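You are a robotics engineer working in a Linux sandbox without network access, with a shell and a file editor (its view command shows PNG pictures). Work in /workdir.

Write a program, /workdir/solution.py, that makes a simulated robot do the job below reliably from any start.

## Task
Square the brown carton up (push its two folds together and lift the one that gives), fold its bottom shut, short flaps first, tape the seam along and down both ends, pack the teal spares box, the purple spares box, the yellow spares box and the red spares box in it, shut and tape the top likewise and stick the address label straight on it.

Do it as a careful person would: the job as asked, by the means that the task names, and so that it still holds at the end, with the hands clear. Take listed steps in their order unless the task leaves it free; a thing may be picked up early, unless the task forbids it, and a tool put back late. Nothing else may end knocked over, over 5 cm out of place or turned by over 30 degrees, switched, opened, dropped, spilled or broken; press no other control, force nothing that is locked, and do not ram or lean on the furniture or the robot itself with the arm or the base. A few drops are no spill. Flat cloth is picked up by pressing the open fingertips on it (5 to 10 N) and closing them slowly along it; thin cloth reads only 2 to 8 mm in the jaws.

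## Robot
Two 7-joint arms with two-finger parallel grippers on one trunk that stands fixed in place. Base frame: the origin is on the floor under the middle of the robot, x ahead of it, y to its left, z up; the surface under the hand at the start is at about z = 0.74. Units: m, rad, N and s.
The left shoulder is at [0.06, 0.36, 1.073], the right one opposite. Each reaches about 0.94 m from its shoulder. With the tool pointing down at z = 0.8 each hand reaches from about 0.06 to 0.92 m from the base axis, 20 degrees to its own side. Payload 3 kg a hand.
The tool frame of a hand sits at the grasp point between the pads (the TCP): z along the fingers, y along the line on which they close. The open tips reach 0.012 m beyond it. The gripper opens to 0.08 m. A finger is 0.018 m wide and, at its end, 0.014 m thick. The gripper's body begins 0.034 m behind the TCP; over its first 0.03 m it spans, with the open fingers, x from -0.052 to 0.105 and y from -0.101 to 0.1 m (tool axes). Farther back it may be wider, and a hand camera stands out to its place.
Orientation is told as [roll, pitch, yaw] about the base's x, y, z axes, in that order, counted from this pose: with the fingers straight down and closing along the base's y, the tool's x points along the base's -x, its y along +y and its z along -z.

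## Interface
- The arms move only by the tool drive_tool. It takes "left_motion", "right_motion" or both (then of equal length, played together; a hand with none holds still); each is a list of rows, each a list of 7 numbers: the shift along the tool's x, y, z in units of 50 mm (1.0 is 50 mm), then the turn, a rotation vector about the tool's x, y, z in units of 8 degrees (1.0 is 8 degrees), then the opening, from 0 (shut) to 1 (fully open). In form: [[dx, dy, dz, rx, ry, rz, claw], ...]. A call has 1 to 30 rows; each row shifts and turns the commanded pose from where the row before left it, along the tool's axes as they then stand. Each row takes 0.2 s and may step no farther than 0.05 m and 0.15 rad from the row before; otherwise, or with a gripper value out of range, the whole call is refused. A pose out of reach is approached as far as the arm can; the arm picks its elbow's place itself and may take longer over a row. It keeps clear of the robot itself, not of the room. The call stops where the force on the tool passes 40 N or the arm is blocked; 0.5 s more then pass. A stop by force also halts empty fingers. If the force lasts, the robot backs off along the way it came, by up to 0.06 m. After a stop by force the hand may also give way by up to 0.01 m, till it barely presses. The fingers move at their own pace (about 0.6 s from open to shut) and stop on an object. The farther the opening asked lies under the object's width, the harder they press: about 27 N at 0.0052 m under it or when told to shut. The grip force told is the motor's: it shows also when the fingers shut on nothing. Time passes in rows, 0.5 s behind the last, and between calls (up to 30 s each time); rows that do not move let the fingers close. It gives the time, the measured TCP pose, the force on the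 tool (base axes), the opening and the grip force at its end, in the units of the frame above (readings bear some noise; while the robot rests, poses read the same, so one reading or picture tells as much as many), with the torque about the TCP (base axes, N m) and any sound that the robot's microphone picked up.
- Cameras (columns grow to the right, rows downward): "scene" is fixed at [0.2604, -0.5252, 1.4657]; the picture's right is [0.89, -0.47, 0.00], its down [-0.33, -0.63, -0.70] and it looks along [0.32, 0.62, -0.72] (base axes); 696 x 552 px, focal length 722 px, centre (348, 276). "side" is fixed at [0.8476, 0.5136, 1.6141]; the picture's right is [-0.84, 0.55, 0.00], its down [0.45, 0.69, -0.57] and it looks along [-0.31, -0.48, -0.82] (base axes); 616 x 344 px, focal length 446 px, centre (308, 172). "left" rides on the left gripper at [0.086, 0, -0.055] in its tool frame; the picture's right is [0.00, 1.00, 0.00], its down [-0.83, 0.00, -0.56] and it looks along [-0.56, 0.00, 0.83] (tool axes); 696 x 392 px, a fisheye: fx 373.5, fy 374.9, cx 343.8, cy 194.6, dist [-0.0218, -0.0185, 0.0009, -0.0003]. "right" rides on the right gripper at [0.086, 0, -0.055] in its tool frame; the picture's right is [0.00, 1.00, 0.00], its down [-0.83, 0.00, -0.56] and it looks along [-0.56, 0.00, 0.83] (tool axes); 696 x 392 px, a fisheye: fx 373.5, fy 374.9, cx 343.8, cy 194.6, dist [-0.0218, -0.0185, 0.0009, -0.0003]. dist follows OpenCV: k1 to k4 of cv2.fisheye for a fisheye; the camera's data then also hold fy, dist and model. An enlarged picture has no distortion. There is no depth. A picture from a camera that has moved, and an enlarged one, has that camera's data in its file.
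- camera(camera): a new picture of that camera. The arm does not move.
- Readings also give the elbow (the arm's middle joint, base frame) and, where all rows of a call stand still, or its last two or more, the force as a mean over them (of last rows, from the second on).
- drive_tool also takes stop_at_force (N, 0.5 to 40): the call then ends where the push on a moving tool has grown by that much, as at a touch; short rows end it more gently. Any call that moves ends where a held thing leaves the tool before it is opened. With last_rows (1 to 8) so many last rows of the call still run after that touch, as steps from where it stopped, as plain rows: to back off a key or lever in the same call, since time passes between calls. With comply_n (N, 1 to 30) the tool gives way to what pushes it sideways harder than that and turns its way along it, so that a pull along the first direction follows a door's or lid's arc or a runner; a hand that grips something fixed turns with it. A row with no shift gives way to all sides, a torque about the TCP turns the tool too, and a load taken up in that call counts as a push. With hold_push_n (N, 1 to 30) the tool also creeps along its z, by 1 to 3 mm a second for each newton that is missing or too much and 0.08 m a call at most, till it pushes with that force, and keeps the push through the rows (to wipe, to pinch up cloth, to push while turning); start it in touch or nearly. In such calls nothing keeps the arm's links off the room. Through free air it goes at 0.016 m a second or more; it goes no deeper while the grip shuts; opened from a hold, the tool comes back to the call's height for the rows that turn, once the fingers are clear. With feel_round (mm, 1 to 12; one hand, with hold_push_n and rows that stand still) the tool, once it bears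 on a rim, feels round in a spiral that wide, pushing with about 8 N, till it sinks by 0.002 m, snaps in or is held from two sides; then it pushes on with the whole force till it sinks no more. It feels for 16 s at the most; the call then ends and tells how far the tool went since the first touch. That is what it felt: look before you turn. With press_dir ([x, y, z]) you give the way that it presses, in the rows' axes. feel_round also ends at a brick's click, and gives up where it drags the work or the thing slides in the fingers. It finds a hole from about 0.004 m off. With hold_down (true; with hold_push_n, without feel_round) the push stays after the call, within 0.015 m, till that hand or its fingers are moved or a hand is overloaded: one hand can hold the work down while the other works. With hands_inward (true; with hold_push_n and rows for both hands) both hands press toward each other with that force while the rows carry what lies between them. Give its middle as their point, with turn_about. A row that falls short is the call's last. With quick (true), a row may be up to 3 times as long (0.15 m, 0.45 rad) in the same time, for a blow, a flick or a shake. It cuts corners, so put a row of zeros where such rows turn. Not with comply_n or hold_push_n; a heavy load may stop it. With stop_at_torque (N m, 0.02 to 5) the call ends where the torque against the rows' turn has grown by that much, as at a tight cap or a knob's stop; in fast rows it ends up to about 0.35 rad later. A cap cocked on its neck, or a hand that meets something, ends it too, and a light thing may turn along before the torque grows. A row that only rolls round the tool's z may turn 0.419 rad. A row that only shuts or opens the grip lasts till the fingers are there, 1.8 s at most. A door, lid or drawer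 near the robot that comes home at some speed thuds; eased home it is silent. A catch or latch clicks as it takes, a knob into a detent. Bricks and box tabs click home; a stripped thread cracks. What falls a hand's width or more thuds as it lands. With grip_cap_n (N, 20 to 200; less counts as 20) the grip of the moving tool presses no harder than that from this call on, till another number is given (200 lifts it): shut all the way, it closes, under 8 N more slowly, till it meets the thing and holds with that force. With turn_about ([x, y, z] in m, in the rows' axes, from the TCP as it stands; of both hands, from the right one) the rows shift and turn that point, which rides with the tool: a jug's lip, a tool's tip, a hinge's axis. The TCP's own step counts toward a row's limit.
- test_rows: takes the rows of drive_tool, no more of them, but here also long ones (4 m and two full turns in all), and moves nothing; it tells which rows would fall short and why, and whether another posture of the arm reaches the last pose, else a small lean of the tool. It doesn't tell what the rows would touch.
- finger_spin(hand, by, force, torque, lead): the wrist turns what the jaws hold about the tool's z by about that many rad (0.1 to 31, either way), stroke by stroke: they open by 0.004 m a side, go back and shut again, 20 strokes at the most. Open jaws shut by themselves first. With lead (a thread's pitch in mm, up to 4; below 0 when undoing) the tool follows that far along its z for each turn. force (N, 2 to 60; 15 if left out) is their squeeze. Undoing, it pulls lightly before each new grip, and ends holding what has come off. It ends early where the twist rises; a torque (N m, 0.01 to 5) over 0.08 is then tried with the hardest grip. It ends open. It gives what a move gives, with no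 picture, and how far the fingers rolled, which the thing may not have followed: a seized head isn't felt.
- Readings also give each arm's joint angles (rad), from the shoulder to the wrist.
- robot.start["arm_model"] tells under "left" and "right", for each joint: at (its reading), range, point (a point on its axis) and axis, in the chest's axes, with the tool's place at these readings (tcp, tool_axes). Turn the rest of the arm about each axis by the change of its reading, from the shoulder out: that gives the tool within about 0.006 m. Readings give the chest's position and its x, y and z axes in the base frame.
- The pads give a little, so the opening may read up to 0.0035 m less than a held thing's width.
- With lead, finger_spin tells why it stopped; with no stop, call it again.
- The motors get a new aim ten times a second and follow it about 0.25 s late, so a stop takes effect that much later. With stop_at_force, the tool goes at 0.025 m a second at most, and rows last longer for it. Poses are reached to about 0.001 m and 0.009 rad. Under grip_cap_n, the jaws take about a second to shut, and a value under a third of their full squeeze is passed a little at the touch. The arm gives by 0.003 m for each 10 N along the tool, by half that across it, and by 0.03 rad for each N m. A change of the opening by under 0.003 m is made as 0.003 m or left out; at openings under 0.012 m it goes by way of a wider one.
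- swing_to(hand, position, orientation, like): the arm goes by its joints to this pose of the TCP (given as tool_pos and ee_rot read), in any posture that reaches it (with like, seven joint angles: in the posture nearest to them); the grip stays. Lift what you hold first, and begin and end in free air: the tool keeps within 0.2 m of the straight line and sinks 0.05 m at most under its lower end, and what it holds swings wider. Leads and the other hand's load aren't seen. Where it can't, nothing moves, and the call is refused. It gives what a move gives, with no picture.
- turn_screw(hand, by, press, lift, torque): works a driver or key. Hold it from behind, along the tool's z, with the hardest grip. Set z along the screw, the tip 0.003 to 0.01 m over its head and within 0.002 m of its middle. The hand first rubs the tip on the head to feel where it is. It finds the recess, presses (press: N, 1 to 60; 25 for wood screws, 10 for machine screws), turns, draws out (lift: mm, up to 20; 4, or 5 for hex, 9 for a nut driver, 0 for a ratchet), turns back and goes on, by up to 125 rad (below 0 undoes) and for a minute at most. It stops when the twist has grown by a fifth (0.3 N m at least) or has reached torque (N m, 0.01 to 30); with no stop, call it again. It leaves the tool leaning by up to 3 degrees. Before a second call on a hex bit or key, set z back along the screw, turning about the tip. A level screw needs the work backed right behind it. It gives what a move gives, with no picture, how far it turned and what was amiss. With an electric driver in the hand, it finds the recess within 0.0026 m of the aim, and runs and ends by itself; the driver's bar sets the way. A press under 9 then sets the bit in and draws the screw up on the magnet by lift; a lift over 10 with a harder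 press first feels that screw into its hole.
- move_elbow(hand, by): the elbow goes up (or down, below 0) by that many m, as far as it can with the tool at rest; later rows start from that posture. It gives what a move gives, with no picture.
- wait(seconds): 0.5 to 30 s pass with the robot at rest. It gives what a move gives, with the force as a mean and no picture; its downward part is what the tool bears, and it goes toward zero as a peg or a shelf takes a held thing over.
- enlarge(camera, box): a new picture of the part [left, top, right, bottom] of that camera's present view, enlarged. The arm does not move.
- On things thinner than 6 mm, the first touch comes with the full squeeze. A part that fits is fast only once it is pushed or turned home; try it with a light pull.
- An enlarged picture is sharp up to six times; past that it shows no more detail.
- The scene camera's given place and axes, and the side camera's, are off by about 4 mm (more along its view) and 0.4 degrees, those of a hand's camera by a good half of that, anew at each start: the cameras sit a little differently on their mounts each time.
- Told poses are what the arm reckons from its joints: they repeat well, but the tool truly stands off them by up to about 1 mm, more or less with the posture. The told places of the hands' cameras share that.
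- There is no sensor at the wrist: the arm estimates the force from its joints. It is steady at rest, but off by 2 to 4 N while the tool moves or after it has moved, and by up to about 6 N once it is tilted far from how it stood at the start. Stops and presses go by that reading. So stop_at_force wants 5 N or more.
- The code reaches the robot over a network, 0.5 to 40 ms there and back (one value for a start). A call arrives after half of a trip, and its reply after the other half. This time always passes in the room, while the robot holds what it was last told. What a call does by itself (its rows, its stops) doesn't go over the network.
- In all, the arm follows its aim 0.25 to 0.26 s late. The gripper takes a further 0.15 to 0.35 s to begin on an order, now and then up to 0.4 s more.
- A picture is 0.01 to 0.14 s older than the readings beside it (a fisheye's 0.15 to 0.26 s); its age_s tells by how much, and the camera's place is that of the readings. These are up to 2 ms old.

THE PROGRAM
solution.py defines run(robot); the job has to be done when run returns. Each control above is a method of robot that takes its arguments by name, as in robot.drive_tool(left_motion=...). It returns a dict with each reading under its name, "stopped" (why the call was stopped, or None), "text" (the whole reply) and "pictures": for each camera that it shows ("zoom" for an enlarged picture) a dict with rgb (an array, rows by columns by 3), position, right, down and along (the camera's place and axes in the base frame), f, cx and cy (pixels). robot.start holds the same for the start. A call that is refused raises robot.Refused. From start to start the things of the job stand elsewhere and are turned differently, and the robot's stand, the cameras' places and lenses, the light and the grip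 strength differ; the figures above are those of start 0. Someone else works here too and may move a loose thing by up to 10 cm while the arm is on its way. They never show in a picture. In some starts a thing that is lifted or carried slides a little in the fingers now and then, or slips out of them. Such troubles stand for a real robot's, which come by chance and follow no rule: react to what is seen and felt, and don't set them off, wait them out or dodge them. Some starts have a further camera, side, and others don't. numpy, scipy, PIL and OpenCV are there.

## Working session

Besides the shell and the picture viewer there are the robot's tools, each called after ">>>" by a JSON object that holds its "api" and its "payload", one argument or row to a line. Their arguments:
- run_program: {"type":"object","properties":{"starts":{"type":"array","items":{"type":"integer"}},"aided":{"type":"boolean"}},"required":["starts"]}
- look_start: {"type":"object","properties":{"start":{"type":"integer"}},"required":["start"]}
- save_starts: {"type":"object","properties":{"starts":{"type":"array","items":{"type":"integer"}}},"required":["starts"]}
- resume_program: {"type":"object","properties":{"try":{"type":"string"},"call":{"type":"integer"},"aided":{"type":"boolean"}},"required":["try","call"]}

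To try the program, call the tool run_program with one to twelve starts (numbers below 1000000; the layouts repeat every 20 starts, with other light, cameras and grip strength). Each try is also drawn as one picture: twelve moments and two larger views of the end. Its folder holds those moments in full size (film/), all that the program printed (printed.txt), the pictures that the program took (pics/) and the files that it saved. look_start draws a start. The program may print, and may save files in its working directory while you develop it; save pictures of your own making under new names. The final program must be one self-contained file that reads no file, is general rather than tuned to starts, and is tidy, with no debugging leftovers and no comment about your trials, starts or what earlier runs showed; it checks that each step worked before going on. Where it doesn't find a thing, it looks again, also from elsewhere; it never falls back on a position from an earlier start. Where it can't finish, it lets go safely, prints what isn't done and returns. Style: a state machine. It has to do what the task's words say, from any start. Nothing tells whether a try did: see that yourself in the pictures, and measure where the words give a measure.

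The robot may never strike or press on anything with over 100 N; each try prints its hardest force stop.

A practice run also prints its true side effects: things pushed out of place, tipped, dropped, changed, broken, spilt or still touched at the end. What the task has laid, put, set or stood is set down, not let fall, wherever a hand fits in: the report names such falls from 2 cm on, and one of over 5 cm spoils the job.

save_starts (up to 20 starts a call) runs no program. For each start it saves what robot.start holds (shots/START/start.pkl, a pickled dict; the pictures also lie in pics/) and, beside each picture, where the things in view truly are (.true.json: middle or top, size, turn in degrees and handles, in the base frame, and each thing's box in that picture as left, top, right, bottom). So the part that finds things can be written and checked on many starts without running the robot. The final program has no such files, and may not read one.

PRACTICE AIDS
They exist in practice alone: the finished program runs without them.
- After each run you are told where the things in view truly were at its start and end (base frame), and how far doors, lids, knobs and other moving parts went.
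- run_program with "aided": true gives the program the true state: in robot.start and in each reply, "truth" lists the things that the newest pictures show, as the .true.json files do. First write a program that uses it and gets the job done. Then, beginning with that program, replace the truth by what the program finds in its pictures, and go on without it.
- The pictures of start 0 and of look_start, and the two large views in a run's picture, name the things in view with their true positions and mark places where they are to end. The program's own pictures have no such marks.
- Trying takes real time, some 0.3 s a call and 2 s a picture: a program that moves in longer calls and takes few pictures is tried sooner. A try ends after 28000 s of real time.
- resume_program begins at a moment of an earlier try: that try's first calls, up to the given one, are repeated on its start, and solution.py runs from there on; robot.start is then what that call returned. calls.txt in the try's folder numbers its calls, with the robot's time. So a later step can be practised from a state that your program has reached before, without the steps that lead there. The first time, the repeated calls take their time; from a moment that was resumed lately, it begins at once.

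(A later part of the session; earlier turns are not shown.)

```bash
cd /workdir && wc -l src/*.py dev/sol.py && ls runs | tail -5 && cat dev/S && cat solution.py
```

```text
     3 src/build.py
   264 src/p1_base.py
   297 src/p2_vision.py
   273 src/p3_things.py
   340 src/p4_poses.py
   736 src/p5_job.py
  1910 dev/sol.py
  3823 total
091_start30
091_start31
091_start32
091_start34
091_start38
#!/bin/bash
# S [args of harness.main]: build and install the dev stub
cd /workdir; python3 src/build.py; python3 -m pyflakes dev/sol.py 2>/dev/null
cat > solution.py <<EOT
import sys; sys.path.insert(0,'/workdir/dev')
import harness
def run(robot): harness.main(robot,$1)
EOT
python3 -c "import sys; sys.path.insert(0,'dev'); import sol"
import sys; sys.path.insert(0,'/workdir/dev')
import harness
def run(robot): harness.main(robot,)
```

```bash
cd /workdir && cat src/p1_base.py src/p2_vision.py
```

```text
"""Square up, tape, pack and label a folding carton with two arms.

The job is a state machine (class Job). Things are found with the hand cameras,
by fitting the outlines of simple solids to the pictures, and each state checks
its result by sight, force or sound before it names the next one.
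"""
import copy
from collections import Counter, namedtuple
from itertools import product

import cv2
import numpy as np
from scipy.spatial.transform import Rotation

# ------------------------------------------------------------------ geometry

HANDS = ('left', 'right')
SIDE = {'left': 1, 'right': -1}
TABLE = 0.74
UP = np.array([0.0, 0.0, 1.0])
DOWN = np.diag([-1.0, 1.0, -1.0])       # tool axes with the fingers straight down
TIP = 0.012                             # from the TCP to the fingertips
OPENING = 0.08
TRAVEL_HEIGHT = 1.07                    # of the TCP: above all that stands on the table

Goal = namedtuple('Goal', 'p R grip', defaults=(None, None, None))


def vec(*values):
    return np.array(values, float)


def sin(degrees):
    return np.sin(np.radians(degrees))


def cos(degrees):
    return np.cos(np.radians(degrees))


def rx(a):
    return np.array([[1, 0, 0], [0, cos(a), -sin(a)], [0, sin(a), cos(a)]])


def ry(a):
    return np.array([[cos(a), 0, sin(a)], [0, 1, 0], [-sin(a), 0, cos(a)]])


def rz(a):
    return np.array([[cos(a), -sin(a), 0], [sin(a), cos(a), 0], [0, 0, 1]])


def wrap(angle, period=360):
    return (angle + period / 2) % period - period / 2


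def easy_yaw(hand, p):
    """The tool's yaw at p that has the wrist in the middle of its range."""
    s = SIDE[hand]
    return 1.2 * np.degrees(np.arctan2(p[1] - s * 0.36, p[0] - 0.06)) - s * 45


def twist(hand, goal):
    """How far a tool is turned about the vertical, counted within the range of its wrist."""
    *_, z, w = Rotation.from_matrix(goal[1] @ DOWN).as_quat()
    middle = easy_yaw(hand, goal[0])
    return middle + wrap(np.degrees(2 * np.arctan2(z, w)) - middle)


def degrees(rotation):
    return np.degrees(rotation.magnitude())


def apart(a, b):
    """A distance between two poses, in which a degree counts as 2 mm."""
    return np.linalg.norm(a[0] - b[0]) + 0.002 * degrees(Rotation.from_matrix(a[1].T @ b[1]))


def overhead(hand, p):
    """The place at travelling height over p, or as near to that as the arm reaches."""
    shoulder = vec(0.06, SIDE[hand] * 0.36, max(p[2], TRAVEL_HEIGHT))
    outward = vec(p[0], p[1], shoulder[2]) - shoulder
    return shoulder + outward * min(1.0, 0.67 / np.linalg.norm(outward))


def unstretched(hand, goal):
    """The goal, drawn towards the shoulder if the arm would be stretched there."""
    outward = goal.p - 0.207 * goal.R[:, 2] - vec(0.06, SIDE[hand] * 0.36, TRAVEL_HEIGHT)
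    x, y, z = outward @ goal.R
    excess = max(np.hypot(np.hypot(x, y) - 0.088, z) - 0.67, 0)
    return goal._replace(p=goal.p - excess * outward / np.linalg.norm(outward))


def at_height(p, z):
    return vec(p[0], p[1], z)


class Frame:
    """An upright frame: frame(x, y, z) is that point in base coordinates."""

    def __init__(self, x, y, yaw, z=TABLE):
        self.origin = vec(x, y, z)
        self.yaw = yaw
        self.R = rz(yaw)

    def __call__(self, x=0.0, y=0.0, z=0.0):
        return self.origin + self.R @ vec(x, y, z)

    def moved(self, x=0.0, y=0.0, z=0.0):
        x, y, z = self(x, y, z)
        return Frame(x, y, self.yaw, z)

    def to_base(self, points):
        return points @ self.R.T + self.origin

    def to_local(self, points):
        return (points - self.origin) @ self.R


def between(a, b, u):
    x, y, z = a.origin + u * (b.origin - a.origin)
    return Frame(x, y, a.yaw + u * (b.yaw - a.yaw), z)


def astray(frame, place):
    return np.linalg.norm(frame.origin - place.origin) > 0.04 or abs(frame.yaw - place.yaw) > 10


class Trouble(Exception):
    """A step did not go as planned."""


# ---------------------------------------------------------------------- arms

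class Arms:
    """Turns goals in the base frame into the rows of drive_tool."""

    USUAL_JOINTS = vec(0.2, -0.2, -0.1, 2.2, 0.0, 1.1, 0.1)

    def __init__(self, robot):
        self.robot = robot
        self.reading = robot.start
        self.aim = {hand: self.pose(hand) for hand in HANDS}
        self.grip = {hand: min(1.0, self.width(hand) / OPENING) for hand in HANDS}
        self.heard = ''
        self.way_back = {}              # after a stop: goals a little way back on the path

    def pose(self, hand):
        turn = Rotation.from_euler('xyz', self.reading[hand + '_ee_rot']).as_matrix()
        return np.array(self.reading[hand + '_tool_pos']), turn @ DOWN

    def force(self, hand):
        return np.array(self.reading[hand + '_force'])

    def torque(self, hand):
        return np.array(self.reading[hand + '_wrist_torque'])

    def width(self, hand):
        return self.reading[hand + '_grip_width']

    def joints(self, hand):
        return np.array(self.reading[hand + '_joint angles'])

    def note(self, reply):
        self.reading = reply
        self.heard += ''.join(line for line in reply['text'].split('\n')
                              if line.startswith('heard'))

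    def trail(self, goals, step, turn):
        """For each hand, its goals row by row; the hands pass their k-th goals together."""
        trails = {hand: [Goal(*self.aim[hand], self.grip[hand])] for hand in goals}
        for k in range(max(map(len, goals.values()))):
            legs, count = {}, 1
            for hand, path in goals.items():
                start = trails[hand][-1]
                p, R, grip = (old if new is None else new
                              for old, new in zip(start, path[min(k, len(path) - 1)]))
                shift, spin = p - start.p, Rotation.from_matrix(start.R.T @ R)
                legs[hand] = start, shift, spin, float(grip)
                count = max(count, np.linalg.norm(shift) / step, degrees(spin) / turn)
            for hand, (start, shift, spin, grip) in legs.items():
                trails[hand] += [Goal(start.p + u * shift, start.R @ (spin ** u).as_matrix(), grip)
                                 for u in np.linspace(0, 1, int(np.ceil(count - 1e-6)) + 1)[1:]]
        return trails

    @staticmethod
    def row(start, end):
        spin = Rotation.from_matrix(start.R.T @ end.R).as_rotvec(degrees=True)
        return [*(start.R.T @ (end.p - start.p) / 0.05).tolist(), *(spin / 8).tolist(), end.grip]

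    def move(self, left=None, right=None, step=0.04, turn=7.0, hold=0, touch=None):
        """Go through the goals. With touch (N), stop there and return True."""
        goals = {hand: path if isinstance(path, list) else [path]
                 for hand, path in zip(HANDS, (left, right)) if path is not None}
        trails = {hand: trail + trail[-1:] * hold
                  for hand, trail in self.trail(goals, step, turn).items()}
        options = {} if touch is None else {'stop_at_force': touch}
        self.way_back = {}
        for first in range(0, max(map(len, trails.values())) - 1, 30):
            parts = {hand: trail[first:first + 31] for hand, trail in trails.items()}
            self.note(self.robot.drive_tool(**options, **{
                hand + '_motion': list(map(self.row, part, part[1:]))
                for hand, part in parts.items()}))
            for hand, part in parts.items():
                self.aim[hand], self.grip[hand] = part[-1][:2], part[-1].grip
            stopped = self.reading['stopped']
            if stopped or 'out of reach' in self.reading['text']:
                self.settle(*goals)
                if touch and stopped and 'limit' not in stopped and 'blocked' not in stopped:
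                    return True
                for hand, trail in trails.items():
                    gaps = [apart(goal, self.aim[hand]) for goal in trail[:first + 31]]
                    behind = [goal for goal, gap in zip(trail[:np.argmin(gaps) + 1], gaps)
                              if gap > 0.03] or trail[:1]
                    self.way_back[hand] = Goal(*behind[-1][:2])
                raise Trouble(stopped or 'a pose was out of reach')
        return False

    def go(self, hand, path, **options):
        return self.move(**{hand: path}, **options)

    def both(self, pairs, **options):
        """Move along a list of (left goal, right goal)."""
        return self.move([a for a, _ in pairs], [b for _, b in pairs], **options)

    def shifted(self, hand, shift):
        return Goal(self.aim[hand][0] + shift)

    def settle(self, *hands):
        """Count the next moves from where the hands really are."""
        for hand in hands:
            self.aim[hand] = self.pose(hand)

    def wait(self, seconds):
        self.note(self.robot.wait(seconds=seconds))

    def travel(self, left=None, right=None, **options):
        """Go up, across and down to the goals, turning the wrist the way that it can."""
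        paths = {}
        for hand, goal in zip(HANDS, (left, right)):
            if goal is not None:
                p, R = self.aim[hand]
                start, end = overhead(hand, p), overhead(hand, goal.p)
                midway = rz((twist(hand, (p, R)) + twist(hand, goal)) / 2) @ DOWN
                paths[hand] = [Goal(start), Goal((start + end) / 2, midway),
                               goal._replace(p=end), goal]
        self.move(**paths, **options)

    def rest(self, *hands):
        """Take empty hands up and to their own sides, with the arms in the usual posture."""
        for hand in hands:
            s, p = SIDE[hand], self.aim[hand][0]
            place = vec(0.54, s * 0.3, TRAVEL_HEIGHT + 0.02)
            usual = self.USUAL_JOINTS * vec(s, 1, s, 1, s, 1, 1)
            if p[2] < TRAVEL_HEIGHT - 0.005:
                self.go(hand, Goal(overhead(hand, p)))
            if apart(self.aim[hand], (place, DOWN)) > 0.01:
                self.note(self.robot.swing_to(hand=hand, position=place.tolist(),
                                              orientation=[0.0] * 3, like=usual.tolist()))
                self.settle(hand)
                if self.reading['stopped']:
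                    raise Trouble(self.reading['stopped'])


# -------------------------------------------------------------------- vision

CAMERA = vec(0.086, 0.0, -0.055)        # a hand's camera in its tool frame
CAMERA_TILT = 34.3

COLOURS = {                             # hue, its tolerance, least and most saturation
    'brown': (-58, 13, 0.20, 0.70),
    'orange': (-60, 12, 0.47, 9.0),
    'yellow': (-79, 9, 0.30, 9.0),
    'red': (-5, 20, 0.20, 9.0),
    'teal': (178, 25, 0.12, 9.0),
    'purple': (64, 22, 0.18, 9.0),
}

CELL = 0.004                            # the grid on which things are searched
GRID = np.stack(np.meshgrid(np.arange(0.05, 1.15, CELL), np.arange(-0.85, 0.85, CELL),
                            indexing='ij'), -1)
BORDER = 56                             # cells round the grid that hold no thing's middle
PLACES = GRID[BORDER:-BORDER, BORDER:-BORDER]


def viewpoint(target, distance, yaw, tilt):
    """The goal from which the camera faces yaw and sees target, tilt off vertical."""
    R = rz(yaw) @ ry(CAMERA_TILT - 5 - tilt) @ DOWN
    sight = rz(yaw) @ vec(sin(tilt), 0, -cos(tilt))
    return Goal(target - distance * sight - R @ CAMERA, R, 1.0)


def sample(image, uv):
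    maps = uv.reshape(len(uv), -1, 2).astype(np.float32)
    found = cv2.remap(image, maps, None, cv2.INTER_LINEAR, borderValue=0)
    return found.reshape(uv.shape[:-1] + image.shape[2:])


def level(outline, z):
    return np.c_[outline, np.full(len(outline), z)]


def prism(outline, low, high):
    """The faces of an upright prism, each with four corners."""
    below, above = level(outline, low), level(outline, high)
    sides = np.stack([below, np.roll(below, 1, 0), np.roll(above, 1, 0), above], 1)
    top = [above[[k, k + 1, -k - 2, -k - 1]] for k in range(len(above) // 2 - 1)]
    return np.concatenate([sides, top])


def rectangle(x0, x1, y0, y1):
    return np.array([[x0, y0], [x1, y0], [x1, y1], [x0, y1]])


def circle(centre, radius, count=24):
    angles = np.linspace(0, 360, count, endpoint=False)
    return centre[:2] + radius * np.c_[cos(angles), sin(angles)]


class Eye:
    """A hand's camera: how it sits on its mount, and how it renders grey."""

    spread = vec(0.0025, 0.0025, 0.003, 0.25, 0.25, 0.25)

    def __init__(self):
        self.values = np.zeros(6)
        self.prior = np.zeros(6)
        self.grey = None


class View:
    """One picture of a hand's camera."""

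    def __init__(self, picture, eye, pose, width):
        self.picture, self.eye = picture, eye
        self.rgb = picture['rgb'].astype(np.float32)
        self.axes = np.array([picture[k] for k in ('right', 'down', 'along')]).T
        self.open = np.zeros(self.rgb.shape[:2], np.float32)
        self.open[3:-3, 3:-3] = 1
        for s in (1, -1):
            finger = prism(rectangle(-0.012, 0.011, s * (width / 2 - 0.003),
                                     s * (width / 2 + 0.028)), -0.034, TIP + 0.002)
            finger[..., 1] -= s * 0.01 * (abs(finger[..., 1]) > width / 2) * (finger[..., 2] > 0)
            self.open *= 1 - self.cover(finger @ pose[1].T + pose[0])
        shades = np.log(cv2.GaussianBlur(self.rgb, (0, 0), 0.8) + 6)
        if eye.grey is None:
            eye.grey = self.table_shade(shades)
        red, green, blue = np.moveaxis(shades - eye.grey, -1, 0)
        self.hue = np.degrees(np.arctan2(blue - green, red - green))
        self.saturation = np.hypot(blue - green, red - green)
        self.light = np.minimum(np.minimum(red, green), blue)
        self.masks = {}

    def table_shade(self, shades):
        uv = self.project(level(GRID[90:180:2, 90:340:2].reshape(-1, 2), TABLE))
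        found = sample(shades, uv[sample(self.open, uv) > 0.99])
        tint = np.ptp(found, axis=1)
        return np.median(found[tint < np.percentile(tint, 25) + 0.08], axis=0)

    def project(self, points):
        pic, mount = self.picture, self.eye.values
        q = (points - pic['position']) @ self.axes - mount[:3]
        q = q - np.cross(np.radians(mount[3:]), q)
        radius = np.maximum(np.hypot(q[..., 0], q[..., 1]), 1e-9)
        angle = np.minimum(np.arctan2(radius, q[..., 2]), 1.4)
        angle = angle * np.polyval([*pic['dist'][::-1], 1], angle ** 2)
        scale = (angle / radius)[..., None] * (pic['f'], pic['fy'])
        return q[..., :2] * scale + (pic['cx'], pic['cy'])

    def cover(self, faces):
        """Where in the picture these faces lie."""
        steps = np.linspace(0, 1, 6, endpoint=False)[:, None]
        rims = faces[:, :, None] + steps * (np.roll(faces, -1, 1) - faces)[:, :, None]
        covered = np.zeros(self.rgb.shape[:2], np.uint8)
        for rim in self.project(rims.reshape(len(faces), -1, 3)):
            cv2.fillPoly(covered, [np.round(rim * 16).astype(np.int32)], 1, shift=4)
        return covered.astype(np.float32)

    def mask(self, colour):
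        """How much each pixel has this colour: 1 or more where it has."""
        if colour not in self.masks:
            if colour == 'white':
                mask = self.light / 0.3
            elif colour == 'dim':
                mask = 1 - self.light / 0.3
            elif colour == 'dark':
                mask = np.clip(-self.light / 0.35, 0, 1) * (self.saturation < 0.2)
            else:
                hue, tolerance, least, most = COLOURS[colour]
                mask = ((abs(wrap(self.hue - hue)) < tolerance)
                        & (self.saturation > least) & (self.saturation < most))
            self.masks[colour] = mask.astype(np.float32)
        return self.masks[colour]


def around(point, radius):
    """The places within radius of a point."""
    return np.linalg.norm(PLACES - point[:2], axis=-1) < radius


def share(views, colour, points):
    """For each point, the share of the views showing it that show this colour there."""
    hits, seen = 0.0, 0.0
    for view in views:
        uv = view.project(points)
        shown = sample(view.open, uv)
        hits = hits + shown * np.clip(sample(view.mask(colour), uv), 0, 1)
        seen = seen + shown
    return np.where(seen > 0.5, hits / np.maximum(seen, 0.5), np.nan)


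class Thing:
    """A solid on the table. Its values are x, y, yaw and those that shape it."""

    yaws = np.arange(-90, 90, 5)
    shape = ()                          # (usual value, spread) of the further values

    def __init__(self, x=0.0, y=0.0, yaw=0.0):
        self.values = vec(x, y, yaw, *[usual for usual, _ in self.shape])
        self.prior = self.values.copy()
        self.spread = vec(0.02, 0.02, 10, *[spread for _, spread in self.shape])
        self.support = 0.0              # the share of its outline that was found
        self.base = TABLE               # the height of what it stands on
        self.dropped = False

    @property
    def frame(self):
        return Frame(*self.values[:3], self.base)

    def parts(self):
        """[(colour, faces)] in its own frame."""
        raise NotImplementedError

    def marks(self):
        """[(colour, points)]: where it shows which colour, to search by."""
        raise NotImplementedError

    def search(self, views, allowed):
        """Move to the allowed place where the marks agree best with the views."""
        maps, marks = {}, []
        for colour, points in self.marks():
            for point in points:
                key = colour, round(point[2] / 0.005) * 0.005
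                if key not in maps:
                    plane = np.dstack([GRID, np.full(GRID.shape[:2], self.base + key[1])])
                    maps[key] = np.nan_to_num(share(views, colour, plane), nan=0.4)
                marks.append((maps[key], point))
        rows, columns = PLACES.shape[:2]
        self.values[3:] = self.prior[3:]
        best = -1.0
        for yaw in self.yaws:
            total = np.zeros((rows, columns), np.float32)
            for found, point in marks:
                i, j = np.round(rz(yaw) @ point / CELL).astype(int)[:2] + BORDER
                total += found[i:i + rows, j:j + columns]
            total = cv2.blur(total, (3, 3)) * allowed / len(marks)
            cell = np.unravel_index(total.argmax(), total.shape)
            if total[cell] > best:
                best = total[cell]
                self.values[:3] = self.prior[:3] = *PLACES[cell], yaw


def agreement(thing, views):
    """In pixels, how far the thing's silhouette covers its colour and nothing else."""
    return sum(np.vdot(view.cover(thing.frame.to_base(faces)) * view.open,
                       np.minimum(view.mask(colour), 1) - 0.5)
               for view in views for colour, faces in thing.parts())


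def try_values(thing, views, which, choices, margin=0.0):
    """Give some of a thing's values the choice that agrees clearly better with the views."""
    best, best_score = thing.values[which].copy(), agreement(thing, views) + margin
    for choice in choices:
        thing.values[which] = choice
        score = agreement(thing, views)
        if score > best_score:
            best, best_score = choice, score
            thing.prior[which] = choice
    thing.values[which] = best


class Outline:
    """Points of one part's outline, matched to the edges that a view shows."""

    def __init__(self, thing, part, view, reach):
        self.thing, self.part, self.view = thing, part, view
        colour, faces = thing.parts()[part]
        faces = thing.frame.to_base(faces)
        corners = faces.shape[1]
        ends = view.project(faces)
        counts = (np.linalg.norm(np.roll(ends, -1, 1) - ends, axis=-1) // 6 + 1).astype(int)
        self.first = np.repeat(np.arange(counts.size), counts.ravel())
        self.second = self.first // corners * corners + (self.first + 1) % corners
        self.along = np.concatenate([(np.arange(n) + 0.5) / n for n in counts.ravel()])[:, None]
        uv = self.pixels()
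        run = self.pixels(0.01) - uv
        normal = run[:, ::-1] * (1, -1) / (np.linalg.norm(run, axis=1, keepdims=True) + 1e-9)
        covered = view.cover(faces)
        ahead, behind = (sample(covered, uv + 2.5 * s * normal) for s in (1, -1))
        self.normal = normal * np.sign(behind - ahead)[:, None]
        lines = uv[:, None] + np.arange(-reach - 3, reach + 4)[:, None] * self.normal[:, None]
        shown = (abs(behind - ahead) > 0.9) & (sample(view.open, lines).min(axis=1) > 0.99)
        self.shown = int(shown.sum())
        profile = sample(view.mask(colour), lines)
        n = 2 * reach + 1
        fall = sum(profile[:, k:k + n] - profile[:, k + 4:k + 4 + n] for k in range(3)) / 3
        offsets = np.arange(-reach, reach + 1)
        nearness = np.minimum(fall, 1) + 0.1 * fall - 0.25 * abs(offsets) / (reach + 3)
        self.edge = uv + offsets[nearness.argmax(axis=1), None] * self.normal
        for _ in range(2):
            self.edge = self.edge + self.halfway(self.edge)[:, None] * self.normal
        keep = shown & (fall.max(axis=1) > 0.5)
        for name in ('first', 'second', 'along', 'normal', 'edge'):
            setattr(self, name, getattr(self, name)[keep])

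    def halfway(self, uv):
        """How far out from uv the colour is halfway between inside and outside."""
        line = uv[:, None] + np.linspace(-2.5, 2.5, 11)[:, None] * self.normal[:, None]
        shades = sample(self.view.rgb, line)
        shades = shades - shades[:, -1:]
        inside = shades[:, :1]
        amount = (shades * inside).sum(-1) / ((inside ** 2).sum(-1) + 1e-3)
        return 5.5 * np.clip(amount, 0, 1).mean(axis=1) - 2.75

    def pixels(self, further=0.0):
        corners = self.thing.frame.to_base(self.thing.parts()[self.part][1]).reshape(-1, 3)
        a, b = corners[self.first], corners[self.second]
        return self.view.project(a + (self.along + further) * (b - a))

    def errors(self):
        return ((self.pixels() - self.edge) * self.normal).sum(axis=1)


def fit(things, views, eyes=(), reaches=(12, 6, 3, 3)):
    """Fit the things' outlines to the views, and with eyes, the cameras' mounts too."""
    unknowns = [(owner, k) for owner in (*things, *eyes) for k in range(len(owner.values))]
    for reach in reaches:
        outlines = [Outline(thing, part, view, reach) for thing in things
                    for part in range(len(thing.parts())) for view in views]
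        matched = [outline for outline in outlines if len(outline.edge)]
        for _ in range(2 if matched else 0):
            errors = [outline.errors() for outline in matched]
            slopes = []
            for owner, k in unknowns:
                owner.values[k] += 0.01 * owner.spread[k]
                slopes.append(np.concatenate([
                    o.errors() - e if owner in (o.thing, o.view.eye) else 0 * e
                    for o, e in zip(matched, errors)]) / 0.01)
                owner.values[k] -= 0.01 * owner.spread[k]
            slopes, errors = np.array(slopes), np.concatenate(errors)
            weights = 0.3 / (1 + (errors / (0.35 * reach)) ** 2)
            pull = vec(*[(o.prior[k] - o.values[k]) / o.spread[k] for o, k in unknowns])
            steps = np.linalg.solve((slopes * weights) @ slopes.T + np.eye(len(unknowns)),
                                    pull - slopes @ (weights * errors))
            for (owner, k), step in zip(unknowns, steps):
                owner.values[k] += step * owner.spread[k]
    for thing in things:
        own = [outline for outline in outlines if outline.thing is thing]
        thing.support = sum(len(o.edge) for o in own) / max(sum(o.shown for o in own), 20)
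```

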